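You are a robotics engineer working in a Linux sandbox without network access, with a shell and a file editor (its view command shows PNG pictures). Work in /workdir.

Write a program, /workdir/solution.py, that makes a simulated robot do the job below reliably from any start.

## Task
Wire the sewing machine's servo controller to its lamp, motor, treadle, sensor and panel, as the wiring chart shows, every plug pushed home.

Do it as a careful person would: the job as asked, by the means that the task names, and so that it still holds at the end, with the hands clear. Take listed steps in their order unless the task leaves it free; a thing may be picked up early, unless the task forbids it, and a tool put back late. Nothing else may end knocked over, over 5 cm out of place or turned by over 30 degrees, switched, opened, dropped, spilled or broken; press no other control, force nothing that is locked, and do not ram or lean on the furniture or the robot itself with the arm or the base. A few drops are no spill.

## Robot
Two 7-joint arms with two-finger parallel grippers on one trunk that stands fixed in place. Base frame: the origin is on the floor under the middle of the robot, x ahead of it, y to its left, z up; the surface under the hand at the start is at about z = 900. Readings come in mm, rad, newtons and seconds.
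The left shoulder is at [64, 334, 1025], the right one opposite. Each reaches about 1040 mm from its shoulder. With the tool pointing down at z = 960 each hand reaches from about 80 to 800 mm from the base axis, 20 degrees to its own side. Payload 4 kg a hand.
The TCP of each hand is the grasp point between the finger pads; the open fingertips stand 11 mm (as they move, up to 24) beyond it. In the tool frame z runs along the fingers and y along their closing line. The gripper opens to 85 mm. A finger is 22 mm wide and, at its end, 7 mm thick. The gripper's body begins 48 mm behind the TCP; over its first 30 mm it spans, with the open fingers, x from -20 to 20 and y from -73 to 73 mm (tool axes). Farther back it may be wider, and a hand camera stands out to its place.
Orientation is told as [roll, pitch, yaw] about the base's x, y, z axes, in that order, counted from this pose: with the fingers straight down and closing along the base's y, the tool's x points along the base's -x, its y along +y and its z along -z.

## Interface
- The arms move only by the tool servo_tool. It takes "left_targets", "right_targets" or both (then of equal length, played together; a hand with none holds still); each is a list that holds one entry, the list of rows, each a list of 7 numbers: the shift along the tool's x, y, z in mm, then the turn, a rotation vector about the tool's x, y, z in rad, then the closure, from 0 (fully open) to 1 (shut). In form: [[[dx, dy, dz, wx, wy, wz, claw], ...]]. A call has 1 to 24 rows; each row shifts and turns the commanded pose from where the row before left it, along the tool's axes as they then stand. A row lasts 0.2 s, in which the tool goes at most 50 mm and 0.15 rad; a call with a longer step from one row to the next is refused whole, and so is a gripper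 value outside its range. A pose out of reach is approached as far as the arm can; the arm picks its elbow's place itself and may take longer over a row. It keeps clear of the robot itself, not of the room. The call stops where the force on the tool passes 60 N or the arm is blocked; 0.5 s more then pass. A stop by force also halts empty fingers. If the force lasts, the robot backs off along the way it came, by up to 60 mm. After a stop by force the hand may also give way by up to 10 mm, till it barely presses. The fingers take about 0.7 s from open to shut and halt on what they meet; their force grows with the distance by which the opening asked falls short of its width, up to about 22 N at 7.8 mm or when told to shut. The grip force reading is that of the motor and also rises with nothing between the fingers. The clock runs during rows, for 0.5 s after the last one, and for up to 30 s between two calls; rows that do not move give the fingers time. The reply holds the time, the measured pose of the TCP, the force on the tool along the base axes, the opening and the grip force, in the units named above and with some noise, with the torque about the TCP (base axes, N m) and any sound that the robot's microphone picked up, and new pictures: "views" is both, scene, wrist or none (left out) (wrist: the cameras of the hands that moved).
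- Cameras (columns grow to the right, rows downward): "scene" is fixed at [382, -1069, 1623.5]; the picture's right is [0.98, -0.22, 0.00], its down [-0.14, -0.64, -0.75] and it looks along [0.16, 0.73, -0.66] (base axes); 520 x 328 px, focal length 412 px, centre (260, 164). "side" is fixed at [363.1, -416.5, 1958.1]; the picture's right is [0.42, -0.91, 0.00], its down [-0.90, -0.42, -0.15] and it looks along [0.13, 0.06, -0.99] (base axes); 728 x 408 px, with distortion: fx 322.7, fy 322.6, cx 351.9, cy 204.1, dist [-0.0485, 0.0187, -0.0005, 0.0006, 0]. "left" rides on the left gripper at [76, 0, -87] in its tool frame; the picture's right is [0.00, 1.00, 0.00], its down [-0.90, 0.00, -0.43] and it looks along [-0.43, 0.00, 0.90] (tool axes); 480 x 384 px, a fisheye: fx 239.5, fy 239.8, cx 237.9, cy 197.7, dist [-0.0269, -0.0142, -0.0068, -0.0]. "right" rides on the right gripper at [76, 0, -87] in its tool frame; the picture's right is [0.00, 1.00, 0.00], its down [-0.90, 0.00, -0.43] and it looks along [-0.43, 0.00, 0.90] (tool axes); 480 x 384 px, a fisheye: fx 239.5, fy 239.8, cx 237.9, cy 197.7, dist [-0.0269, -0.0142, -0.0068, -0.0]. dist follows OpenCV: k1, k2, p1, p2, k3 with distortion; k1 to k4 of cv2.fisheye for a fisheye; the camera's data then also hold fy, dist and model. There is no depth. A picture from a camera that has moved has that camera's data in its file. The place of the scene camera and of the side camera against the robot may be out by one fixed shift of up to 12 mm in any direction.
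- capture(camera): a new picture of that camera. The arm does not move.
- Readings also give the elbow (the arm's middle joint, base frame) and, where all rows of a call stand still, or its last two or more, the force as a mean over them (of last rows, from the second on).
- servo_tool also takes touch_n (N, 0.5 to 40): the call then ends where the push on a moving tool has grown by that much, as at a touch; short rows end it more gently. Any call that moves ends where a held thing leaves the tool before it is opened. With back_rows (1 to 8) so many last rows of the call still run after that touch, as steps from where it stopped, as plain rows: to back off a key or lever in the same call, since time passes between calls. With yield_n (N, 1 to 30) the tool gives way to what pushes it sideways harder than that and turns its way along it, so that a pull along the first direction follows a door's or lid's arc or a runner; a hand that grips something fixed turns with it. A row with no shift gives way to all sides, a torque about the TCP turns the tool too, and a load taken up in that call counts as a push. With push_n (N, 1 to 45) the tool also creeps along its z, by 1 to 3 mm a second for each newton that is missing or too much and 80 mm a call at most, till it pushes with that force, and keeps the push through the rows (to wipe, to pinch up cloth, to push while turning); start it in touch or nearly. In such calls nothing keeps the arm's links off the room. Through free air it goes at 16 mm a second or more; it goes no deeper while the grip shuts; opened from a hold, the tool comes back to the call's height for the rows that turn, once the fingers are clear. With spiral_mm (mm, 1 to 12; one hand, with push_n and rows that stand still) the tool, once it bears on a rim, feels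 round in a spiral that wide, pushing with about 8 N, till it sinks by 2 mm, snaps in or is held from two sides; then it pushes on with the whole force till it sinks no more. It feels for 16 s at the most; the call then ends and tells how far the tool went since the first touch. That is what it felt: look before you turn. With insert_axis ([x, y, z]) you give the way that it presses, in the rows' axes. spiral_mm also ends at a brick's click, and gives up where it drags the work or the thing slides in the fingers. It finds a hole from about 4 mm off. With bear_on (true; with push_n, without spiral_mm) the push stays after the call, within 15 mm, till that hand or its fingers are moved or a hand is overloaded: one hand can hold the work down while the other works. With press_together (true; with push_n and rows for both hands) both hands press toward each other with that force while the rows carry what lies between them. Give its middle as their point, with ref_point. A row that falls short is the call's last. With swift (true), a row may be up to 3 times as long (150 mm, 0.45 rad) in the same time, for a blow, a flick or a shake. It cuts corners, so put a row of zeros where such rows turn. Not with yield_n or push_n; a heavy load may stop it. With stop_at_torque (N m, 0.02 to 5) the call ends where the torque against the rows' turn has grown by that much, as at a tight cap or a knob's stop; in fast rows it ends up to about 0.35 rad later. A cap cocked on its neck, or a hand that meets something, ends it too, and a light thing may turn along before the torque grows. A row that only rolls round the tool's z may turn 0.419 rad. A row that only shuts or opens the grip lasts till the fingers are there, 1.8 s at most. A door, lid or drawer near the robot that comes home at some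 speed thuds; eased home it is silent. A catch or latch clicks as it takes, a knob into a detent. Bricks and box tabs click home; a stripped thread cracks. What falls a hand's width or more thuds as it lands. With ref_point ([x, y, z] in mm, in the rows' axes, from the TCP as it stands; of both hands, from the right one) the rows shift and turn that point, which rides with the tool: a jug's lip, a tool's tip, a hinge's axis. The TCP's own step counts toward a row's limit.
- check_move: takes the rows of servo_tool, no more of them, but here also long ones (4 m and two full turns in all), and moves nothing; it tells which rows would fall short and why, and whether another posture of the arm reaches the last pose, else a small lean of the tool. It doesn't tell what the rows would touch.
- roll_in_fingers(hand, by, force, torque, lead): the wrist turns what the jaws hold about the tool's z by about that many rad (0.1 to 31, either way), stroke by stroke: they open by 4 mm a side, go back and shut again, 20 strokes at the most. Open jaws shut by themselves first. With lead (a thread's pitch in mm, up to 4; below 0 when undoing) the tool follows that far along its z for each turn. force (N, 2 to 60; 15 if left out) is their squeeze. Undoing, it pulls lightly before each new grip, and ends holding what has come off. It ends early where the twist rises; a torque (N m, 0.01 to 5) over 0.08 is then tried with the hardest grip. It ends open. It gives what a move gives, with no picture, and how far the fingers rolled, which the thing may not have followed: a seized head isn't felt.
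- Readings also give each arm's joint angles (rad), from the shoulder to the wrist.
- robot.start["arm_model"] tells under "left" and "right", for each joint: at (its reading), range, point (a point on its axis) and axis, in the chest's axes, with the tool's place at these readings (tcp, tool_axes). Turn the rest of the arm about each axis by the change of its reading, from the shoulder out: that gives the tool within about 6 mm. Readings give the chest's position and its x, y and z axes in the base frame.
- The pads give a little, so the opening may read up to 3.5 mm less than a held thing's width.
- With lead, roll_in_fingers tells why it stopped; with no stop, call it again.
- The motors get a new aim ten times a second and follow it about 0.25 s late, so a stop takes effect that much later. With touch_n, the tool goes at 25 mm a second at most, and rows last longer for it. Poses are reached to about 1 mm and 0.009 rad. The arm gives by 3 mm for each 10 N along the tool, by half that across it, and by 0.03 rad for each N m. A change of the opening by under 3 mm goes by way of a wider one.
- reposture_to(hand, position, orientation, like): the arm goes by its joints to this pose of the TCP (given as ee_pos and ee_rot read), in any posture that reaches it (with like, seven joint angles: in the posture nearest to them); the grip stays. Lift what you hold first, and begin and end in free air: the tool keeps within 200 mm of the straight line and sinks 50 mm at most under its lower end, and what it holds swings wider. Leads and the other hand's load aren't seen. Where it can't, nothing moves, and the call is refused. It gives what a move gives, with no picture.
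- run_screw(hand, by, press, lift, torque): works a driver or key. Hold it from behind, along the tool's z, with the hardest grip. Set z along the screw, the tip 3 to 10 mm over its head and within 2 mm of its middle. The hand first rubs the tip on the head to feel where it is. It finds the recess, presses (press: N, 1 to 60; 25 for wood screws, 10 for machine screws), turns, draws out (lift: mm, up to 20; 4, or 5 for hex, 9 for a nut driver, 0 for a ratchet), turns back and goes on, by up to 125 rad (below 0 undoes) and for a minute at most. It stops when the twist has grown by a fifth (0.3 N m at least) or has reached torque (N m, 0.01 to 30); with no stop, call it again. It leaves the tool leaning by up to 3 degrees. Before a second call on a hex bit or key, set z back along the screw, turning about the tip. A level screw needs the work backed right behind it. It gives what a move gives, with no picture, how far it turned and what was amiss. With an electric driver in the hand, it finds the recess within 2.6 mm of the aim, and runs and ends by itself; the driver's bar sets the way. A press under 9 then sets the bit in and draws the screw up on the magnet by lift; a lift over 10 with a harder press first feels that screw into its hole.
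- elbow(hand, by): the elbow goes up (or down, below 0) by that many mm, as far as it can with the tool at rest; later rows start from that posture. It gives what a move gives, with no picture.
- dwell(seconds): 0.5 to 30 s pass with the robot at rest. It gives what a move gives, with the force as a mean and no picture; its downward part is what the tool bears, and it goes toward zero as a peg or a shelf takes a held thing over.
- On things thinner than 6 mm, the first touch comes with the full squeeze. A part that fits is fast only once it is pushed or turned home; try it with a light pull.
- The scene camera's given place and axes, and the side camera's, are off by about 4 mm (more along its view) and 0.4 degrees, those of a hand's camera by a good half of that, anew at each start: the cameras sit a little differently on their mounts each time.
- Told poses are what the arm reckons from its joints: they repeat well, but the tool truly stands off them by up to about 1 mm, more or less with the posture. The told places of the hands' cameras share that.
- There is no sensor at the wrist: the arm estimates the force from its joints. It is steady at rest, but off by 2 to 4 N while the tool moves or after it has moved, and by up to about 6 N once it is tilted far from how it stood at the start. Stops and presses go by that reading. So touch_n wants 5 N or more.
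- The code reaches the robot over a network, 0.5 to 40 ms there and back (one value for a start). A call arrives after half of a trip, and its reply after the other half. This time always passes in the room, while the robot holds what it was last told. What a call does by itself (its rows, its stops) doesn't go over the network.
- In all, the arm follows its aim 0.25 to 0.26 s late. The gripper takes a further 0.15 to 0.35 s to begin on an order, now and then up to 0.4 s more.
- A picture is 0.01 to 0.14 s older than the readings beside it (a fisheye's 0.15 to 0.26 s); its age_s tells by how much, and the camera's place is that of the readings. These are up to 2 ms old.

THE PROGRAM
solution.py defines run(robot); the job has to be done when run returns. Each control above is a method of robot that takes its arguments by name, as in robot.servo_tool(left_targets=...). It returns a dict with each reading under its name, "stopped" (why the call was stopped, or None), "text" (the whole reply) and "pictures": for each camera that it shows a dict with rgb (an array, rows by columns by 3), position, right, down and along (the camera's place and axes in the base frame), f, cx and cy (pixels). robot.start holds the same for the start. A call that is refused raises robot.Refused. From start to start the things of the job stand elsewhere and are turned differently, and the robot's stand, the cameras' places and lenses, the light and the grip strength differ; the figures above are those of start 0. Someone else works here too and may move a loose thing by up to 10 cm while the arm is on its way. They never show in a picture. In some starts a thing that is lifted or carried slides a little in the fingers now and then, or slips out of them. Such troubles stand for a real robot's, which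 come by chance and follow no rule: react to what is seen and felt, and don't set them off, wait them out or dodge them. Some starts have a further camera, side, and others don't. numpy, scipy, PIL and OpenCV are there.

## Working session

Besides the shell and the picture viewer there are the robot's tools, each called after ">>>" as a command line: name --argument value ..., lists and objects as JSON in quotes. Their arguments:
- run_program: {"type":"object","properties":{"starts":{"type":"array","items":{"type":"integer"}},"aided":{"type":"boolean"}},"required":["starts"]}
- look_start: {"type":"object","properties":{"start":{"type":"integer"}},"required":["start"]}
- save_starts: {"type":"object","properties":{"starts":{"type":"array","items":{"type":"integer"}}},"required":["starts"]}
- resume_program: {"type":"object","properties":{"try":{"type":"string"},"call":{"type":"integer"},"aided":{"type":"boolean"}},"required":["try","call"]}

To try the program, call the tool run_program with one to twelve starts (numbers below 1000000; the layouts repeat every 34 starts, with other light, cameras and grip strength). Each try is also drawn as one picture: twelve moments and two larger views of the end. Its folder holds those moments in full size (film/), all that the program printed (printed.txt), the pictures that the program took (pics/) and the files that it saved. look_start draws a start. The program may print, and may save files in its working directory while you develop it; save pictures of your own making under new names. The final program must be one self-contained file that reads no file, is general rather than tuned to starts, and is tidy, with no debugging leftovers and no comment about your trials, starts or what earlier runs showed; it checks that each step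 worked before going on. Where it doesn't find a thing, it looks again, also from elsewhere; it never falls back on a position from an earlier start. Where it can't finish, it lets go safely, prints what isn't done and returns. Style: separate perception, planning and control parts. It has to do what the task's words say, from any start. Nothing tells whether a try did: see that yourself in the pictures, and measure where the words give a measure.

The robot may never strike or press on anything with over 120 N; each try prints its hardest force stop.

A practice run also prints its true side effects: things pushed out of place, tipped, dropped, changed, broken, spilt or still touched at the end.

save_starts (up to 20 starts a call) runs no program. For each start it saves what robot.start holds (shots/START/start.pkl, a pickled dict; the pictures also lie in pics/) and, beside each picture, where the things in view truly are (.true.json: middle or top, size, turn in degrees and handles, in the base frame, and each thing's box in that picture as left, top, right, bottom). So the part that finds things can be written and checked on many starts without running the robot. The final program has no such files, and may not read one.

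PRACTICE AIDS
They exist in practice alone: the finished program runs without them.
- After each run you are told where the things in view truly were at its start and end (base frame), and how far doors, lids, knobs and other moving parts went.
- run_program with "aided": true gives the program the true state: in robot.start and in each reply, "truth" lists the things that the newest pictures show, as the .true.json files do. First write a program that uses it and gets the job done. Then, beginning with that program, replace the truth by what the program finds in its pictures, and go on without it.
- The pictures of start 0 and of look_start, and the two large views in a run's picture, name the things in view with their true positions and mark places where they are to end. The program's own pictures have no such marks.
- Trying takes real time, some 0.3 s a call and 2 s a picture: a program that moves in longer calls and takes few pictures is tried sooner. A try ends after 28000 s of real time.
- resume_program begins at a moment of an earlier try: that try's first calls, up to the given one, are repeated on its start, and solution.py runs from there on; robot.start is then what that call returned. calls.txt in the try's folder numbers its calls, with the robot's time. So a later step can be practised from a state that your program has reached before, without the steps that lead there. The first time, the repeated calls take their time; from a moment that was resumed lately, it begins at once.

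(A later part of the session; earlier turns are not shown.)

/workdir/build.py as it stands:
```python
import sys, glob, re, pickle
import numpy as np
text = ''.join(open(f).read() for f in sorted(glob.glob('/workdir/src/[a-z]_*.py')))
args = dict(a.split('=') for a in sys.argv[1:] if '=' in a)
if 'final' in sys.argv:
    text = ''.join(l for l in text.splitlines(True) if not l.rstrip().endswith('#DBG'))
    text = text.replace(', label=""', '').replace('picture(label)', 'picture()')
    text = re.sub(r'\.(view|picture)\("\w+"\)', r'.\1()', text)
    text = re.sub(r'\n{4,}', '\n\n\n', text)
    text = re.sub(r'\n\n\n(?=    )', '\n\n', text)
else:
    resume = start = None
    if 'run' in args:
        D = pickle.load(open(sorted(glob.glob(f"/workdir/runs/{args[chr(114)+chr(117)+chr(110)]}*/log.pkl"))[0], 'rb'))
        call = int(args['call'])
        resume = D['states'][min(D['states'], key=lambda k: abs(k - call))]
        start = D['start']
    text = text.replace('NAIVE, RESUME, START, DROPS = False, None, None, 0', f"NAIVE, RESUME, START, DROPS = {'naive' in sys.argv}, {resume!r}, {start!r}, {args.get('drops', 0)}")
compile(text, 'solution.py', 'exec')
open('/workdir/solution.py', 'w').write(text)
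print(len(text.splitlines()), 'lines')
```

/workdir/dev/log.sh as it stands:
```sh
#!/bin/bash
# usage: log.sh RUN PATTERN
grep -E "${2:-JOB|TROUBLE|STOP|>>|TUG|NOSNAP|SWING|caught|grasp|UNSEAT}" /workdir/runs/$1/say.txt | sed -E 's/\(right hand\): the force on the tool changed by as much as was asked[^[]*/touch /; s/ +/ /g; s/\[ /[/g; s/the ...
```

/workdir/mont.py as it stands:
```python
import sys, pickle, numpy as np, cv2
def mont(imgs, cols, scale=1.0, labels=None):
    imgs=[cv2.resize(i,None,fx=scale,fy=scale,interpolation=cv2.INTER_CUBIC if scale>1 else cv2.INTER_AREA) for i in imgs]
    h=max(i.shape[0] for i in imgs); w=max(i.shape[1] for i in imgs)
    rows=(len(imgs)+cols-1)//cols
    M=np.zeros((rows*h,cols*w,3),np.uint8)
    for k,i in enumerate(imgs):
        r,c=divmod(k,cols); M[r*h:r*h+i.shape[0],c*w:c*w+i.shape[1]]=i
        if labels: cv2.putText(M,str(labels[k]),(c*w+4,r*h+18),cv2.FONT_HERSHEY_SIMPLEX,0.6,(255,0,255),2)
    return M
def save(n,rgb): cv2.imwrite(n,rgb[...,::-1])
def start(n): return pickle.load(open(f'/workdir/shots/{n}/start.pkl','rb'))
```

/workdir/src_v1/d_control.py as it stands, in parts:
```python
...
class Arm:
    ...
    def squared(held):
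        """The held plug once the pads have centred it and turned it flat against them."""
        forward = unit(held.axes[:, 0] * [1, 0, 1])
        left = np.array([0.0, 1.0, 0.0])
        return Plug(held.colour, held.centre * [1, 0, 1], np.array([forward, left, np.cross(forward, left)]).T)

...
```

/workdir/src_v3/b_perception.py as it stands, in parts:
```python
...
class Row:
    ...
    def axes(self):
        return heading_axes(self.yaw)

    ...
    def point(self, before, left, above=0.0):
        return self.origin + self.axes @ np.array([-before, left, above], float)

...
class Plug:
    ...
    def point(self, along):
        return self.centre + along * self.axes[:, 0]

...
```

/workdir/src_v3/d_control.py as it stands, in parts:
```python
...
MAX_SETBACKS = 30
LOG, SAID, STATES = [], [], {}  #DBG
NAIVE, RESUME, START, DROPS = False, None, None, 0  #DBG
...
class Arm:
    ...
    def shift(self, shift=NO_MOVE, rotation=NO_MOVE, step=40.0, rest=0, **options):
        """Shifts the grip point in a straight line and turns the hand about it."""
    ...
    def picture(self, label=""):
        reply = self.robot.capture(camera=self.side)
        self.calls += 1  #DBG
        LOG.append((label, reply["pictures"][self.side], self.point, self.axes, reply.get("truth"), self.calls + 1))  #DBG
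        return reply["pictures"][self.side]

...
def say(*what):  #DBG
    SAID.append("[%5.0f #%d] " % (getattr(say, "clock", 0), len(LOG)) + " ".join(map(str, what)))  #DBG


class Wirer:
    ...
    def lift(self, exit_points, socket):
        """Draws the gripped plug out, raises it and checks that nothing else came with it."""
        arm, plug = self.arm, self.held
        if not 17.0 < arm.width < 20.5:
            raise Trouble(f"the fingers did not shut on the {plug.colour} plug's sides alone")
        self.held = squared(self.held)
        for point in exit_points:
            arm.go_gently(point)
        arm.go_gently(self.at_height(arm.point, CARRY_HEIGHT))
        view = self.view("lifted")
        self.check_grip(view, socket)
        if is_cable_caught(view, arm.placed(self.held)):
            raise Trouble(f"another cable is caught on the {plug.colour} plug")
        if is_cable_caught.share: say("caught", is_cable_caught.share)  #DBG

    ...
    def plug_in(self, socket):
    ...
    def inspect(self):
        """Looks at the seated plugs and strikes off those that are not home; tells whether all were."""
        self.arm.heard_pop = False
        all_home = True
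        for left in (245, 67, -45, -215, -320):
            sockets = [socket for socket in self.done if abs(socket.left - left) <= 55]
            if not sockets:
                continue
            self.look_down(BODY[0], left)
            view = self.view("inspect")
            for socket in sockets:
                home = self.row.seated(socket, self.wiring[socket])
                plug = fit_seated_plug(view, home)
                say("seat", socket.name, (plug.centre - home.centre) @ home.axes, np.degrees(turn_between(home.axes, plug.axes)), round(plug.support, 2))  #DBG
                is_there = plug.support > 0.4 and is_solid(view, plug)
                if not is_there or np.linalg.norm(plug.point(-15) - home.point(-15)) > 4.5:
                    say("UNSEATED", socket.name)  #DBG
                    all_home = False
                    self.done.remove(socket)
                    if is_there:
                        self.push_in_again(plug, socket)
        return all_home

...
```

```bash
cd /workdir; for s in 7 13 33 22 12 14 16 25; do echo "== $s"; dev/log.sh 013_start$s "TROUBLE|STOP|>>|TUG|NOSNAP|SWING|caught|UNSEAT|REFUSED|sweeps"; done; grep -h "seat " runs/013_start22/say.txt; grep -h "seat " runs/013_start*/say.txt | sed -E 's/.*seat (port [0-9]|[a-z]+) //' | tr -d '[]' | awk '{for(i=1;i<=7;i++){s[i]+=$i;q[i]+=$i*$i; if(NR==1||$i<mn[i])mn[i]=$i; if(NR==1||$i>mx[i])mx[i]=$i}} END{for(i=1;i<=7;i++) printf "%d mean %.2f sd %.2f min %.2f max %.2f\n",i,s[i]/NR,sqrt(q[i]/NR-(s[i]/NR)^2),mn[i],mx[i]}'
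```

```text
== 7
[3 #0] REFUSED posture [260.8 -378.3 1203.2] [420. -320. 1180.]
[284 #51] grasp 3655 entry [-3. -12.1 15.9] grip [-3. -0. 4.1] skew 0.0 sweeps exit [14] merit 3.0
[339 #58] grasp 5565 entry [-3.1 -8.1 16. ] grip [-3. -0. 3.7] skew 0.0 sweeps exit [38] merit 3.2
[386 #65] grasp 4983 entry [-3. 20. 16.] grip [-3. -0. 3.5] skew 0.0 sweeps exit [38] merit 2.7
== 13
[58 #15] grasp 4195 entry [-2.9 3.9 16. ] grip [-3. -0. 3.9] skew 0.0 sweeps exit [38] merit 3.3
[127 #24] push 13.4/10 [-10.2 -0.6 2.7] [-13.4 -0. -0.5] NOSNAP
[269 #47] grasp 3654 entry [-3. -0.2 16. ] grip [-3. -0.1 4.2] skew 0.0 sweeps exit [] merit 3.5
[431 #73] grasp 2485 entry [-3. -0.1 16. ] grip [-3. -0. 3.8] skew 0.0 sweeps exit [] merit 3.5
== 33
[211 #41] grasp 6222 entry [-3. -20. 16.] grip [-3. 0. 3.7] skew 0.0 sweeps exit [38] merit 2.6
[426 #72] grasp 2105 entry [-3.1 -28.1 15.8] grip [-3. -0. 3.5] skew 0.0 sweeps exit [38] merit 2.4
== 22
[218 #39] grasp 7805 entry [-3. -16. 16.] grip [-3. -0. 3.8] skew 0.0 sweeps exit [38] merit 2.9
[278 #46] grasp 6192 entry [-4.2 -4. 16. ] grip [-3. -0. 3.8] skew -0.3 sweeps exit [33] merit 1.5
[294 #48] TROUBLE the blue plug has slid in the fingers
[302 #48] STOP c216 stopped in row 12 touch [540.9 -243.1 912. ] [1.1 -1.8 4.5] 18.7
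[302 #48] TROUBLE in put_down stopped in row 12 touch 
[318 #53] grasp 1817 entry [-3. 11.9 16.1] grip [-3. -0. 3.5] skew 0.0 sweeps exit [38] merit 3.0
[327 #53] STOP c235 stopped in row 2 touch [527.4 -268.1 922.3] [2.3 0.9 2.7] 26.8
[327 #53] TROUBLE stopped in row 2 touch 
[490 #81] grasp 2337 entry [-3. 7.8 16.1] grip [-3. -0. 3.5] skew 0.0 sweeps exit [38] merit 3.2
[506 #82] STOP c372 stopped in row 3 touch [525.7 -273.4 915.3] [2.2 -0.2 1.3] 19.2
[506 #82] TROUBLE stopped in row 3 touch 
[508 #82] STOP c373 stopped in row 6 touch [510.8 -260.6 915.1] [0.7 -0.6 4.5] 19.2
[508 #82] TROUBLE in put_down stopped in row 6 touch 
[518 #87] grasp 1134 entry [-3. -0.1 16. ] grip [-3. -0. 3.7] skew 0.0 sweeps exit [34] merit 3.5
== 12
[213 #39] grasp 5532 entry [-3. -11.9 16.1] grip [-3. 0. 3.6] skew 0.0 sweeps exit [38] merit 3.0
[265 #46] grasp 3566 entry [-3. 19.9 16.2] grip [-3. -0. 4.1] skew 0.0 sweeps exit [38] merit 2.7
[295 #49] push 7.0/6 6.8/16 6.9/22 6.9/26 [-26.1 0.5 4. ] [-6.9 -1.5 -1.6] NOSNAP
[410 #68] caught 0.05
[446 #73] grasp 2969 entry [-3. 0. 16.] grip [-3. 0. 0.9] skew 0.0 sweeps exit [] merit 3.5
== 14
[214 #40] grasp 4088 entry [-3. 4. 16.] grip [-3. -0. 3.8] skew 0.0 sweeps exit [38] merit 3.3
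[378 #65] grasp 4475 entry [-3.1 -0.1 16. ] grip [-3. -0. 3.8] skew 0.0 sweeps exit [] merit 3.5
== 16
[273 #46] grasp 3192 entry [-3.1 0. 16. ] grip [-3. 0. 0.8] skew 0.0 sweeps exit [] merit 3.5
== 25
[216 #40] grasp 5129 entry [-3. 7.8 16.1] grip [-3. -0. 3.6] skew 0.0 sweeps exit [38] merit 3.2
[273 #47] grasp 5883 entry [-8. -8.1 15.9] grip [-8. -0. 3.8] skew 0.0 sweeps exit [42] merit 2.2
[432 #72] grasp 3142 entry [-3.1 -12. 16. ] grip [-3. 0. 3.5] skew 0.0 sweeps exit [38] merit 3.0
[  556 #91] seat lamp [-1.3  1.7 -0.1] [ 0.7 -0.4 -0.1] 0.98
[  556 #91] seat motor [-1.3  1.5  0.1] [ 0.4 -0.7  1.3] 1.0
[  559 #92] seat port 2 [-0.9 -0.1 -0.1] [-1.2 -0.2 -1.3] 1.0
[  559 #92] seat port 1 [-0.9 -0.2 -0.1] [ 0.8 -0.   0.2] 1.0
[  561 #93] seat port 3 [-0.9 -0.1 -0.1] [1.1 0.  2.5] 0.89
[  561 #93] seat port 4 [-0.8 -0.1 -0. ] [-0.1 -0.2  0.8] 1.0
[  561 #93] seat port 5 [-0.3 -0.5 -0.1] [-1.1 -0.3 -1. ] 0.96
[  564 #94] seat treadle [-0.7  0.7 -0.1] [ 1.2 -0.2 -0.5] 0.89
[  564 #94] seat sensor [-0.5  0.3  0.2] [ 0.5 -0.9 -0.2] 1.0
[  565 #95] seat panel [-1.5  1.8 -0.1] [-0.5 -0.2 -5.8] 1.0
1 mean -0.77 sd 0.56 min -2.70 max 1.40
2 mean 0.10 sd 0.61 min -1.20 max 1.80
3 mean -0.03 sd 0.09 min -0.10 max 0.20
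4 mean 0.12 sd 0.74 min -1.20 max 1.20
5 mean -0.30 sd 0.25 min -0.90 max 0.20
6 mean -0.13 sd 1.13 min -5.80 max 2.50
7 mean 0.95 sd 0.08 min 0.73 max 1.00
```

View /workdir/runs/013_start22/film.png

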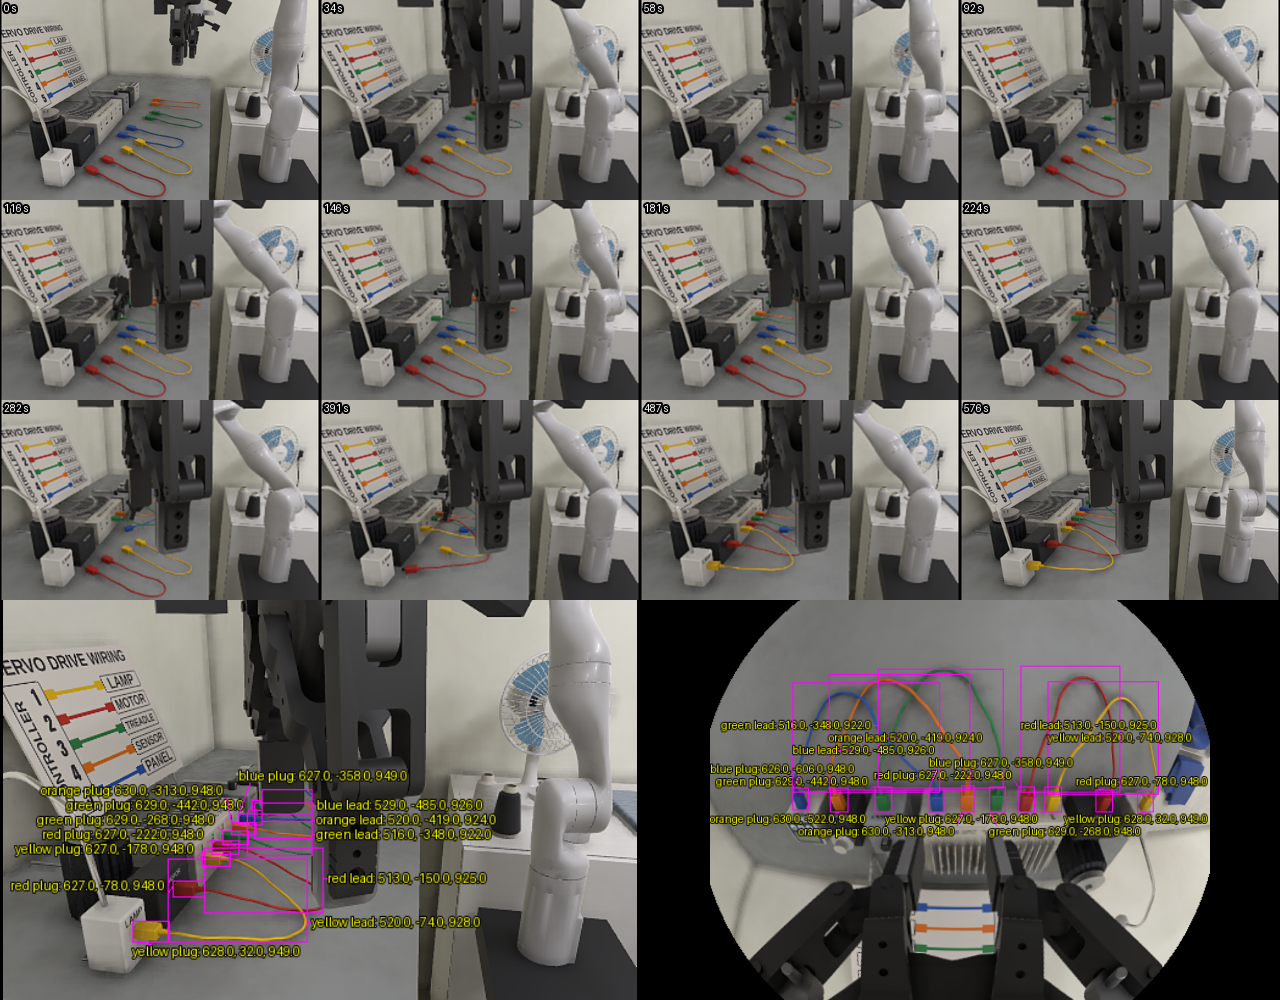

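```bash
cd /workdir && export PYTHONPATH=/workdir/dev:$PYTHONPATH && cat dev/show.py; awk '/JOB blue panel/{p=1} p' runs/013_start22/say.txt | sed -E 's/\(right hand\): the force on the tool changed by as much as was asked[^[]*/touch /; s/ +/ /g; s/\[ /[/g' | cut -c1-170 | grep -vE "yellow|red " | head -48; grep -n -B4 -A5 NOSNAP runs/013_start1[23]/say.txt -h | sed -E 's/ +/ /g' | cut -c1-170
```

```text
import sys
from mont import *
run=sys.argv[1]; import glob
L=pickle.load(open(sorted(glob.glob(f'/workdir/runs/{run}*/log.pkl'))[0],'rb'))['log']
idx=[]
for a in sys.argv[2].split(','):
    if '-' in a: i,j=a.split('-'); idx+=range(int(i),int(j)+1)
    elif a.isdigit(): idx.append(int(a))
    else: idx+=[i+1 for i,l in enumerate(L) if l[0]==a]
idx=[i for i in idx if i<=len(L)]
sc=float(sys.argv[3]) if len(sys.argv)>3 else 1.0
cols=int(sys.argv[4]) if len(sys.argv)>4 else 3
save('/workdir/v/a.png',mont([L[i-1][1]['rgb'][::-1,::-1] for i in idx],cols,sc,['%d %s c%d'%(i,L[i-1][0],L[i-1][5]) for i in idx]))
[209 #36] JOB blue panel [68.1 -14.9] -15
[218 #39] hover [67.2 -14.1 -39.6] [-0.1 -0. -12.4] 0.98 [0.98, 0.99, 0.98]
[218 #39] grasp 7805 entry [-3. -16. 16.] grip [-3. -0. 3.8] skew 0.0 sweeps exit [38] merit 2.9
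[230 #40] shut 19.2 [-0.8 -0.6 2.5] [-0.4 0.8 -0.1]
[235 #41] grip 19.2 [1. -0.2 -0.6] [0.1 -0.5 -0.8] 0.95
[255 #42] grip 18.7 [0.6 0.4 -0.2] [0. -0.5 1. ] 0.97
[255 #42] socket [0. 0.2 1. ] 0.99
[256 #42] ready [-3.1 0.4 0.3]
[261 #42] push 6.0/4 3.4/11 0.1/11* -0.8/12 -0.8/18 [-18.4 3.3 0.5] [0.8 0.2 -0.5] 
[268 #43] JOB blue port 5 [59.6 -7.5] 52
[278 #46] hover [59.9 -8.2 -39.6] [-0.5 0.1 51.8] 1.0 [1.0, 0.94, 1.0]
[278 #46] grasp 6192 entry [-4.2 -4. 16. ] grip [-3. -0. 3.8] skew -0.3 sweeps exit [33] merit 1.5
[289 #47] shut 19.2 [0.2 -1.2 2.4] [0.2 0.5 0.2]
[294 #48] grip 19.2 [-7.6 0.3 -0.8] [0.4 0.3 0.1] 1.0
[294 #48] TROUBLE the blue plug has slid in the fingers
[302 #48] STOP c216 stopped in row 12 touch [540.9 -243.1 912. ] [1.1 -1.8 4.5] 18.7
[302 #48] TROUBLE in put_down the right arm: stopped in row 12 touch 
[310 #50] JOB blue port 5 [116.8 -0. ] 9
[318 #53] hover [115.8 0.4 -39.2] [-0.4 -0.1 9.2] 0.83 [0.87, 0.86, 0.86]
[318 #53] grasp 1817 entry [-3. 11.9 16.1] grip [-3. -0. 3.5] skew 0.0 sweeps exit [38] merit 3.0
[327 #53] STOP c235 stopped in row 2 touch [527.4 -268.1 922.3] [2.3 0.9 2.7] 26.8
[327 #53] TROUBLE the right arm: stopped in row 2 touch 
[338 #57] hover [127.4 84.1 -39.7] [0.2 -0.3 -28.2] 1.0 [0.94, 0.99, 1.0]
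[338 #57] grasp 3041 entry [-3. 0. 1.1] grip [-3. 0. 1.1] skew 0.0 exit [] merit 6.0
[347 #57] shut 18.7 [0.9 1.6 1.4] [0.1 0.2 0.2]
[350 #58] grip 18.7 [0.5 0.1 -0.2] [0.2 -0.9 0.3] 1.0
[355 #59] grip 18.7 [0.1 -0.2 -0.5] [0.1 -0.5 -0.1] 0.97
[355 #59] socket [0. 0.2 0.2] 0.97
[356 #59] ready [-2.7 -0.2 0.3]
[359 #59] push 7.0/4 2.1/8 0.3/9* 0.2/16 [-15.7 -1. 1.4] [-0.2 0.4 0. ] 
[372 #63] hover [60.4 200.1 -39.7] [-0. -0.5 -21.5] 1.0 [0.98, 1.0, 1.0]
[372 #63] grasp 3067 entry [-3. -0. 1.1] grip [-3. -0. 1.1] skew 0.0 exit [] merit 6.0
[379 #63] shut 19.2 [0.6 -0.4 4.4] [-0.3 0.8 0.3]
[382 #64] grip 19.2 [-0.3 -0.2 -0.4] [-0. -1.1 0.1] 1.0
[393 #65] grip 18.7 [0.5 0. -0.2] [-0.1 0.3 -0.2] 0.94
[393 #65] socket [0. 0. 0.1] 0.98
[394 #65] ready [-2.8 0.2 0.5]
[399 #65] push 6.5/6 1.8/10 0.2/11* 0.3/15 0.2/20 [-19.9 -3.6 2.7] [-0.2 0.4 0. ] 
[414 #69] hover [37.4 252.1 -39.5] [-0.1 0.1 25.8] 1.0 [1.0, 1.0, 0.99]
[414 #69] grasp 1555 entry [-3. -0. 0.9] grip [-3. -0. 0.9] skew 0.0 exit [] merit 6.0
[420 #69] shut 18.7 [0. -2. 3.6] [0. 0.4 0.2]
[423 #70] grip 18.7 [0.1 0.4 -0.3] [-0.2 -0.9 0.7] 0.92
[430 #71] grip 18.7 [0.7 -0.4 -0.4] [-0.1 -1.3 -0.8] 1.0
[430 #71] socket [0. 0.8 -0.8] 0.86
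[434 #71] ready [-3. -0.1 0.2]
[438 #71] push 7.3/7 4.2/14 0.9/12* 0.9/18 [-17.6 -3. 3.6] [-0.9 -0.1 1.4] 
[450 #75] hover [60. 163.6 -39.6] [-0.3 0.2 19.6] 1.0 [1.0, 1.0, 1.0]
[450 #75] grasp 3939 entry [-3. -0. 1.] grip [-3. -0. 1.] skew 0.0 exit [6, 13] merit 6.0
52-[ 281 #48] grip 18.7 [ 4.5 0.2 -1.4] [ 0.4 -1.2 -0.2] 0.98
53-[ 288 #49] grip 18.7 [-0.7 -0.2 -0.3] [-0. -1.2 0.3] 1.0
54-[ 288 #49] socket [0. 0.4 0.2] 0.99
55-[ 291 #49] ready [-3.2 -0.5 -0.2]
56:[ 295 #49] push 7.0/6 6.8/16 6.9/22 6.9/26 [-26.1 0.5 4. ] [-6.9 -1.5 -1.6] NOSNAP
57-[ 299 #50] grip 18.7 [-0. 0.2 -0.2] [-0.1 -0.1 -0. ] 1.0
58-[ 299 #50] socket [0. 0.8 0.4] 0.99
59-[ 300 #50] ready [-2.7 -0.2 -0.3]
60-[ 304 #50] push 6.0/4 3.1/11 0.5/11 -1.2/13* -1.2/18 [-18.1 1.8 4. ] [ 1.2 0.1 -2.2] 
61-[ 312 #51] JOB yellow port 1 [ 92.7 102. ] -21
--
16-[ 114 #23] grip 19.2 [0.6 0.3 0. ] [-0.2 -0.5 -0.6] 0.82
17-[ 123 #24] grip 19.2 [ 0.4 -0.5 -0.9] [-0.1 -0.6 0.3] 1.0
18-[ 123 #24] socket [ 0. 0.6 -0.3] 0.99
19-[ 126 #24] ready [-2.9 -0.4 -0. ]
20:[ 127 #24] push 13.4/10 [-10.2 -0.6 2.7] [-13.4 -0. -0.5] NOSNAP
21-[ 130 #25] grip 19.2 [ 0.4 -0.2 -0.1] [-0.1 -0. -0. ] 0.97
22-[ 130 #25] socket [0. 0.6 0. ] 0.99
23-[ 134 #25] ready [-2.5 -0.2 0.1]
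24-[ 138 #25] push 10.2/3 2.9/10 0.5/11* 0.4/17 [-17.2 0.5 3.1] [-0.4 -0.3 -0.9] 
25-[ 144 #26] JOB green treadle [ 30. -182.3] 10
```

```bash
cd /workdir && for s in 7 13 33 22 12 14 16 25; do echo -n "$s: "; grep -h "seat " runs/013_start$s/say.txt | sed -E 's/.*seat (port )?([0-9]|[a-z]+) /\2 /' | tr -d '[]' | awk '{printf "%s(%.1f %.1f %.0f s%.1f) ", substr($1,1,2),$2,$3,$7,$8} END{print ""}'; done; ls runs/013_start22; cat runs/013_start22/printed.txt | head -5
```

```text
7: mo(-0.8 0.4 1 s1.0) la(-1.4 -0.4 2 s1.0) 2(-0.4 -0.4 -1 s1.0) 1(-0.4 0.1 -0 s1.0) 4(-0.9 0.1 1 s1.0) 5(-0.6 -0.1 -0 s1.0) 3(-0.7 0.3 -2 s0.7) se(-0.9 0.5 0 s1.0) tr(-0.9 0.4 -1 s0.9) pa(-0.7 0.2 -1 s1.0) 
13: la(-2.7 0.8 0 s1.0) mo(-2.0 1.5 1 s1.0) 1(-1.1 0.2 0 s1.0) 2(-1.1 0.0 -1 s1.0) 4(-0.8 1.1 0 s1.0) 3(-1.0 0.9 1 s0.8) 5(-0.3 0.7 0 s1.0) tr(-0.6 0.7 1 s1.0) se(-0.5 1.0 0 s1.0) pa(-0.5 0.7 -2 s1.0) 
33: mo(-0.5 -0.1 1 s1.0) la(-0.6 -0.1 2 s0.8) 2(-1.5 -0.1 -1 s1.0) 1(-1.5 -0.3 -0 s1.0) 5(-0.7 -0.3 0 s1.0) 4(-1.0 0.3 -0 s1.0) 3(-1.0 -0.6 0 s0.8) se(-0.7 0.5 -0 s1.0) tr(-0.6 0.4 2 s0.8) pa(-1.2 0.5 -2 s1.0) 
22: la(-1.3 1.7 -0 s1.0) mo(-1.3 1.5 1 s1.0) 2(-0.9 -0.1 -1 s1.0) 1(-0.9 -0.2 0 s1.0) 3(-0.9 -0.1 2 s0.9) 4(-0.8 -0.1 1 s1.0) 5(-0.3 -0.5 -1 s1.0) tr(-0.7 0.7 -0 s0.9) se(-0.5 0.3 -0 s1.0) pa(-1.5 1.8 -6 s1.0) 
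12: la(-1.3 1.0 2 s1.0) mo(-0.5 0.6 0 s1.0) 1(-1.4 0.4 0 s1.0) 2(-1.4 0.2 -1 s1.0) 3(-1.2 -1.2 -1 s0.7) 5(-0.8 -1.2 -1 s0.9) 4(-1.1 -0.6 0 s1.0) tr(-0.6 0.4 2 s0.8) se(-0.2 0.4 -0 s1.0) pa(1.4 -0.3 -2 s1.0) 
14: la(-0.1 0.3 -1 s0.9) mo(0.2 -0.3 1 s1.0) 2(-0.8 -0.2 -1 s1.0) 1(-0.8 0.1 -0 s1.0) 4(-1.3 -0.2 0 s1.0) 5(-1.1 -0.7 -1 s1.0) 3(-1.1 -0.6 -0 s0.7) se(-0.2 -0.2 0 s1.0) tr(-0.2 0.5 -0 s0.9) pa(0.4 0.8 -1 s1.0) 
16: mo(-0.1 -0.3 1 s1.0) la(-0.5 -0.5 0 s0.8) 1(-0.3 -0.3 -0 s1.0) 2(-0.4 -0.3 -1 s1.0) 4(-0.8 -0.4 0 s1.0) 5(-0.6 -1.1 -1 s0.9) 3(-0.8 -0.9 -1 s0.7) se(-0.2 -0.3 -0 s1.0) tr(-0.5 -0.1 0 s0.8) pa(-0.6 -0.1 -1 s1.0) 
25: mo(0.1 -0.3 0 s1.0) la(0.2 -0.6 1 s0.8) 1(-0.4 -0.0 0 s1.0) 2(-0.6 0.4 -1 s1.0) 3(-1.2 0.2 -1 s0.7) 4(-1.2 -0.0 1 s1.0) 5(-0.7 -0.5 -0 s1.0) tr(-1.6 -0.1 -1 s0.8) se(-1.3 -0.1 0 s1.0) pa(-1.4 -0.1 -1 s1.0) 
calls.txt
film
film.png
log.pkl
pics
printed.txt
say.txt
solution.py
the right arm: stopped in row 12 (right hand): the force on the tool changed by as much as was asked; the commanded pose now lies on the row's line, as far along as the tool got
the right arm: stopped in row 6 (right hand): the force on the tool changed by as much as was asked; the commanded pose now lies on the row's line, as far along as the tool got
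All plugs are home.
```

```bash
cd /workdir && export PYTHONPATH=/workdir/dev:$PYTHONPATH && python dev/show.py 013_start22 inspect 0.9 3
```

```text
(no output)
```

View /workdir/v/a.png

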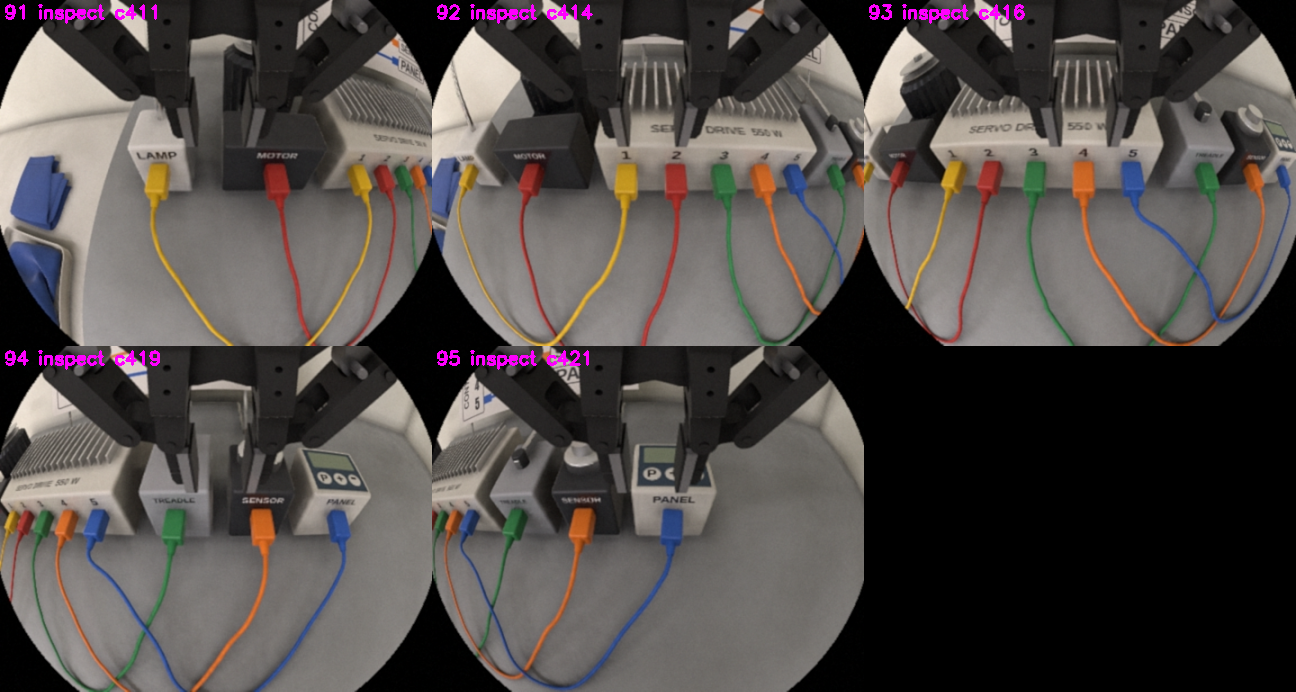

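```bash
cd /workdir && python - <<'E'
s=open('src/d_control.py').read()
s=s.replace('''        reply = self.robot.capture(camera=self.side)
''','''        reply = self.robot.capture(camera=self.side)
        self.heard_pop |= "pop" in reply["text"]
''')
s=s.replace('''                if not is_there or np.linalg.norm(plug.point(-15) - home.point(-15)) > 4.5:
''','''                is_home = (np.linalg.norm(plug.centre - home.centre) < 4.0
                           and abs(plug.heading - home.heading) < 0.08)
                if DROPS and socket not in REDONE and LUCK.random() < 0.2: is_home = False; REDONE.add(socket)  #DBG
                if not (is_there and is_home):
''')
s=s.replace('''        self.held = squared(self.held)
        self.plug_in(socket)
''','''        self.held = squared(self.held)
        if DROPS:  #DBG
            p0, f0, trace = self.arm.point, self.arm.force, []  #DBG
            for _ in range(14):  #DBG
                self.arm.shift(-0.8 * self.row.axes[:, 0]); trace.append("%.1f/%.0f%s" % (p0[0] - self.arm.point[0], self.arm.force[0] - f0[0], "*" * ("pop" in self.arm.text)))  #DBG
            say("PULL", socket.name, *trace)  #DBG
        self.plug_in(socket)
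''')
s=s.replace('LOG, SAID, STATES = [], [], {}  #DBG','LOG, SAID, STATES, REDONE = [], [], {}, set()  #DBG')
open('src/d_control.py','w').write(s)
E
python build.py drops=0.3
```

```text
1458 lines
```

>>> run_program --starts '[0,1,2,4,5,9]' --aided true

```text
start 0: the program ran to its end; ended at 670 s after 555 calls; force stops 0; side effects: none; picture: runs/014_start0/film.png
truly, at the start (base frame, mm): yellow lead middle [444.0, -254.0, 903.0]; yellow plug middle [555.0, -199.0, 908.0], turned -78.0 degrees; yellow plug middle [568.0, -257.0, 908.0], turned -78.0 degrees; red lead middle [357.0, -71.0, 903.0]; red plug middle [479.0, -98.0, 908.0], turned -116.0 degrees; red plug middle [452.0, -151.0, 908.0], turned -116.0 degrees; green lead middle [387.0, -442.0, 904.0]; green plug middle [520.0, -447.0, 908.0], turned -107.0 degrees; green plug middle [489.0, -504.0, 908.0], turned -99.0 degrees; orange lead middle [366.0, -624.0, 903.0]; orange plug middle [476.0, -560.0, 908.0], turned -73.0 degrees; orange plug middle [493.0, -617.0, 908.0], turned -73.0 degrees; blue lead middle [389.0, -401.0, 904.0]; blue plug middle [491.0, -337.0, 908.0], turned -72.0 degrees; blue plug middle [516.0, -388.0, 908.0], turned -74.0 degrees; cone of thread middle [100.0, -720.0, 908.0], turned -90.0 degrees
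truly, at the end (base frame, mm): yellow lead middle [520.0, -173.0, 927.0]; yellow plug middle [628.0, -68.0, 948.0], turned -90.0 degrees; yellow plug middle [628.0, -278.0, 948.0], turned -90.0 degrees; red lead middle [513.0, -250.0, 924.0]; red plug middle [627.0, -178.0, 948.0], turned -90.0 degrees; red plug middle [627.0, -322.0, 948.0], turned -90.0 degrees; green lead middle [540.0, -477.0, 930.0]; green plug middle [629.0, -368.0, 948.0], turned -90.0 degrees; green plug middle [629.0, -543.0, 948.0], turned -90.0 degrees; orange lead middle [520.0, -520.0, 924.0]; orange plug middle [630.0, -413.0, 948.0], turned -90.0 degrees; orange plug middle [630.0, -623.0, 948.0], turned -90.0 degrees; blue lead middle [527.0, -575.0, 926.0]; blue plug middle [627.0, -458.0, 949.0], turned -91.0 degrees; blue plug middle [627.0, -707.0, 948.0], turned -92.0 degrees
All plugs are home.

start 1: the program ran to its end; ended at 1220 s after 994 calls; force stops 0; side effects: none; picture: runs/014_start1/film.png
truly, at the start (base frame, mm): yellow lead middle [446.0, -118.0, 903.0]; yellow plug middle [574.0, -119.0, 908.0], turned -112.0 degrees; yellow plug middle [552.0, -175.0, 908.0], turned -112.0 degrees; red lead middle [353.0, -45.0, 903.0]; red plug middle [476.0, -23.0, 908.0], turned -94.0 degrees; red plug middle [471.0, -83.0, 908.0], turned -94.0 degrees; green lead middle [452.0, -411.0, 904.0]; green plug middle [561.0, -354.0, 908.0], turned -72.0 degrees; green plug middle [579.0, -412.0, 908.0], turned -72.0 degrees; orange lead middle [348.0, -420.0, 903.0]; orange plug middle [475.0, -408.0, 908.0], turned -98.0 degrees; orange plug middle [466.0, -467.0, 908.0], turned -98.0 degrees; blue lead middle [440.0, -266.0, 903.0]; blue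 plug middle [560.0, -232.0, 908.0], turned -88.0 degrees; blue plug middle [562.0, -292.0, 908.0], turned -88.0 degrees; cone of thread middle [100.0, -620.0, 908.0], turned -90.0 degrees
truly, at the end (base frame, mm): yellow lead middle [521.0, -79.0, 925.0]; yellow plug middle [628.0, 32.0, 948.0], turned -90.0 degrees; yellow plug middle [628.0, -177.0, 948.0], turned -90.0 degrees; red lead middle [513.0, -150.0, 926.0]; red plug middle [627.0, -77.0, 949.0], turned -90.0 degrees; red plug middle [627.0, -222.0, 948.0], turned -90.0 degrees; green lead middle [535.0, -397.0, 928.0]; green plug middle [629.0, -267.0, 948.0], turned -90.0 degrees; green plug middle [629.0, -443.0, 948.0], turned -90.0 degrees; orange lead middle [523.0, -415.0, 921.0]; orange plug middle [630.0, -313.0, 948.0], turned -90.0 degrees; orange plug middle [630.0, -523.0, 948.0], turned -90.0 degrees; blue lead middle [533.0, -466.0, 928.0]; blue plug middle [627.0, -357.0, 948.0], turned -90.0 degrees; blue plug middle [627.0, -607.0, 948.0], turned -93.0 degrees
the right arm: stopped in row 11 (right hand): the force on the tool changed by as much as was asked; the commanded pose now lies on the row's line, as far along as the tool got
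All plugs are home.

start 2: the program ran to its end; ended at 1369 s after 1157 calls; force stops 0; side effects: none; picture: runs/014_start2/film.png
truly, at the start (base frame, mm): yellow lead middle [409.0, -220.0, 903.0]; yellow plug middle [492.0, -128.0, 908.0], turned -56.0 degrees; yellow plug middle [525.0, -176.0, 908.0], turned -59.0 degrees; red lead middle [483.0, -38.0, 903.0]; red plug middle [576.0, 45.0, 908.0], turned -62.0 degrees; red plug middle [603.0, -8.0, 908.0], turned -62.0 degrees; green lead middle [395.0, -399.0, 903.0]; green plug middle [510.0, -346.0, 908.0], turned -79.0 degrees; green plug middle [521.0, -404.0, 908.0], turned -79.0 degrees; orange lead middle [449.0, -596.0, 903.0]; orange plug middle [543.0, -510.0, 908.0], turned -61.0 degrees; orange plug middle [572.0, -563.0, 908.0], turned -61.0 degrees; blue lead middle [478.0, -229.0, 904.0]; blue plug middle [599.0, -201.0, 908.0], turned -90.0 degrees; blue plug middle [599.0, -261.0, 908.0], turned -90.0 degrees; cone of thread middle [100.0, -620.0, 908.0], turned -90.0 degrees
truly, at the end (base frame, mm): yellow lead middle [580.0, -153.0, 947.0]; yellow plug middle [627.0, 31.0, 948.0], turned -86.0 degrees; yellow plug middle [617.0, -249.0, 922.0], turned -70.0 degrees; red lead middle [513.0, -151.0, 926.0]; red plug middle [627.0, -78.0, 947.0], turned -90.0 degrees; red plug middle [627.0, -223.0, 948.0], turned -90.0 degrees; green lead middle [518.0, -364.0, 923.0]; green plug middle [629.0, -268.0, 948.0], turned -89.0 degrees; green plug middle [629.0, -442.0, 948.0], turned -91.0 degrees; orange lead middle [520.0, -417.0, 925.0]; orange plug middle [630.0, -313.0, 948.0], turned -90.0 degrees; orange plug middle [630.0, -522.0, 948.0], turned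 -91.0 degrees; blue lead middle [583.0, -428.0, 953.0]; blue plug middle [627.0, -357.0, 948.0], turned -92.0 degrees; blue plug middle [627.0, -607.0, 948.0], turned -91.0 degrees
Not wired: port 1.

start 4: the program ran to its end; ended at 728 s after 625 calls; force stops 0; side effects: none; picture: runs/014_start4/film.png
truly, at the start (base frame, mm): yellow lead middle [364.0, -237.0, 903.0]; yellow plug middle [467.0, -166.0, 908.0], turned -70.0 degrees; yellow plug middle [488.0, -223.0, 908.0], turned -70.0 degrees; red lead middle [325.0, -18.0, 903.0]; red plug middle [446.0, -50.0, 908.0], turned -119.0 degrees; red plug middle [417.0, -102.0, 908.0], turned -119.0 degrees; green lead middle [361.0, -477.0, 903.0]; green plug middle [468.0, -410.0, 908.0], turned -72.0 degrees; green plug middle [487.0, -467.0, 908.0], turned -72.0 degrees; orange lead middle [358.0, -610.0, 903.0]; orange plug middle [483.0, -591.0, 908.0], turned -95.0 degrees; orange plug middle [478.0, -651.0, 908.0], turned -95.0 degrees; blue lead middle [284.0, -290.0, 904.0]; blue plug middle [408.0, -275.0, 908.0], turned -97.0 degrees; blue plug middle [400.0, -335.0, 908.0], turned -97.0 degrees
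truly, at the end (base frame, mm): yellow lead middle [422.0, -137.0, 927.0]; yellow plug middle [528.0, -18.0, 948.0], turned -90.0 degrees; yellow plug middle [528.0, -228.0, 948.0], turned -90.0 degrees; red lead middle [417.0, -180.0, 925.0]; red plug middle [527.0, -127.0, 948.0], turned -91.0 degrees; red plug middle [527.0, -272.0, 948.0], turned -91.0 degrees; green lead middle [416.0, -407.0, 925.0]; green plug middle [529.0, -318.0, 948.0], turned -90.0 degrees; green plug middle [529.0, -493.0, 948.0], turned -90.0 degrees; orange lead middle [419.0, -467.0, 925.0]; orange plug middle [530.0, -363.0, 948.0], turned -90.0 degrees; orange plug middle [528.0, -572.0, 948.0], turned -90.0 degrees; blue lead middle [426.0, -532.0, 928.0]; blue plug middle [527.0, -408.0, 949.0], turned -89.0 degrees; blue plug middle [527.0, -657.0, 948.0], turned -91.0 degrees
All plugs are home.

start 5: the program crashed; ended at 50 s after 37 calls; force stops 0; side effects: none; picture: runs/014_start5/film.png
truly, at the start (base frame, mm): yellow lead middle [329.0, -100.0, 903.0]; yellow plug middle [452.0, -84.0, 908.0], turned -97.0 degrees; yellow plug middle [446.0, -143.0, 908.0], turned -97.0 degrees; red lead middle [351.0, 9.0, 903.0]; red plug middle [475.0, 24.0, 908.0], turned -97.0 degrees; red plug middle [467.0, -36.0, 908.0], turned -97.0 degrees; green lead middle [310.0, -340.0, 903.0]; green plug middle [436.0, -345.0, 908.0], turned -106.0 degrees; green plug middle [420.0, -403.0, 908.0], turned -106.0 degrees; orange lead middle [329.0, -561.0, 903.0]; orange plug middle [423.0, -476.0, 908.0], turned -62.0 degrees; orange plug middle [452.0, -529.0, 908.0], turned -62.0 degrees; blue lead middle [352.0, -258.0, 903.0]; blue plug middle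 [471.0, -220.0, 908.0], turned -86.0 degrees; blue plug middle [474.0, -280.0, 908.0], turned -86.0 degrees
truly, at the end (base frame, mm): yellow lead middle [329.0, -100.0, 903.0]; yellow plug middle [452.0, -84.0, 908.0], turned -97.0 degrees; yellow plug middle [446.0, -143.0, 908.0], turned -97.0 degrees; red lead middle [351.0, 9.0, 903.0]; red plug middle [475.0, 24.0, 908.0], turned -97.0 degrees; red plug middle [467.0, -36.0, 908.0], turned -97.0 degrees; green lead middle [310.0, -340.0, 903.0]; green plug middle [436.0, -345.0, 908.0], turned -106.0 degrees; green plug middle [420.0, -403.0, 908.0], turned -106.0 degrees; orange lead middle [329.0, -561.0, 903.0]; orange plug middle [423.0, -476.0, 908.0], turned -62.0 degrees; orange plug middle [452.0, -529.0, 908.0], turned -62.0 degrees; blue lead middle [352.0, -258.0, 903.0]; blue plug middle [471.0, -220.0, 908.0], turned -86.0 degrees; blue plug middle [474.0, -280.0, 908.0], turned -86.0 degrees
Traceback (most recent call last):
  File "solution.py", line 1446, in run
    wirer.get_ready()
    ~~~~~~~~~~~~~~~^^
  File "solution.py", line 1398, in get_ready
    self.survey()
    ~~~~~~~~~~~^^
  File "solution.py", line 1117, in survey
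    self.row, self.mount, seen = calibrate(pictures, self.row)
                                 ~~~~~~~~~^^^^^^^^^^^^^^^^^^^^
  File "solution.py", line 287, in calibrate
    mouth = find_socket(view, row, socket, reach)
  File "solution.py", line 256, in find_socket
    score, at = best_match(view.sample(view.grey, points, how=cv2.INTER_CUBIC), template)
                ~~~~~~~~~~^^^^^^^^^^^^^^^^^^^^^^^^^^^^^^^^^^^^^^^^^^^^^^^^^^^^^^^^^^^^^^^
  File "solution.py", line 208, in best_match
    grain = np.random.default_rng(0).normal(0, 0.003 * image.mean() + 1e-4, image.shape)
  File "numpy/random/_generator.pyx", line 1290, in numpy.random._generator.Generator.normal
  File "numpy/random/_common.pyx", line 635, in numpy.random._common.cont
  File "numpy/random/_common.pyx", line 433, in numpy.random._common.check_constraint
ValueError: scale < 0

start 9: the program ran to its end; ended at 867 s after 760 calls; force stops 0; side effects: none; picture: runs/014_start9/film.png
truly, at the start (base frame, mm): yellow lead middle [459.0, -92.0, 903.0]; yellow plug middle [579.0, -113.0, 908.0], turned -116.0 degrees; yellow plug middle [559.0, -170.0, 908.0], turned -114.0 degrees; red lead middle [398.0, 0.0, 903.0]; red plug middle [527.0, 20.0, 908.0], turned -88.0 degrees; red plug middle [510.0, -27.0, 908.0], turned -88.0 degrees; green lead middle [421.0, -417.0, 903.0]; green plug middle [540.0, -382.0, 908.0], turned -84.0 degrees; green plug middle [546.0, -442.0, 908.0], turned -84.0 degrees; orange lead middle [372.0, -548.0, 903.0]; orange plug middle [465.0, -463.0, 908.0], turned -61.0 degrees; orange plug middle [494.0, -516.0, 908.0], turned -61.0 degrees; blue lead middle [391.0, -205.0, 903.0]; blue plug middle [514.0, -225.0, 908.0], turned -113.0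 degrees; blue plug middle [490.0, -280.0, 908.0], turned -113.0 degrees; cone of thread middle [100.0, -620.0, 908.0], turned -90.0 degrees
truly, at the end (base frame, mm): yellow lead middle [522.0, -89.0, 928.0]; yellow plug middle [628.0, 32.0, 948.0], turned -90.0 degrees; yellow plug middle [627.0, -178.0, 948.0], turned -90.0 degrees; red lead middle [516.0, -132.0, 927.0]; red plug middle [627.0, -77.0, 948.0], turned -90.0 degrees; red plug middle [627.0, -222.0, 948.0], turned -90.0 degrees; green lead middle [516.0, -349.0, 925.0]; green plug middle [629.0, -268.0, 948.0], turned -90.0 degrees; green plug middle [629.0, -443.0, 949.0], turned -90.0 degrees; orange lead middle [520.0, -418.0, 925.0]; orange plug middle [630.0, -313.0, 948.0], turned -90.0 degrees; orange plug middle [630.0, -522.0, 948.0], turned -90.0 degrees; blue lead middle [526.0, -482.0, 928.0]; blue plug middle [627.0, -358.0, 948.0], turned -89.0 degrees; blue plug middle [627.0, -608.0, 948.0], turned -90.0 degrees
All plugs are home.
```

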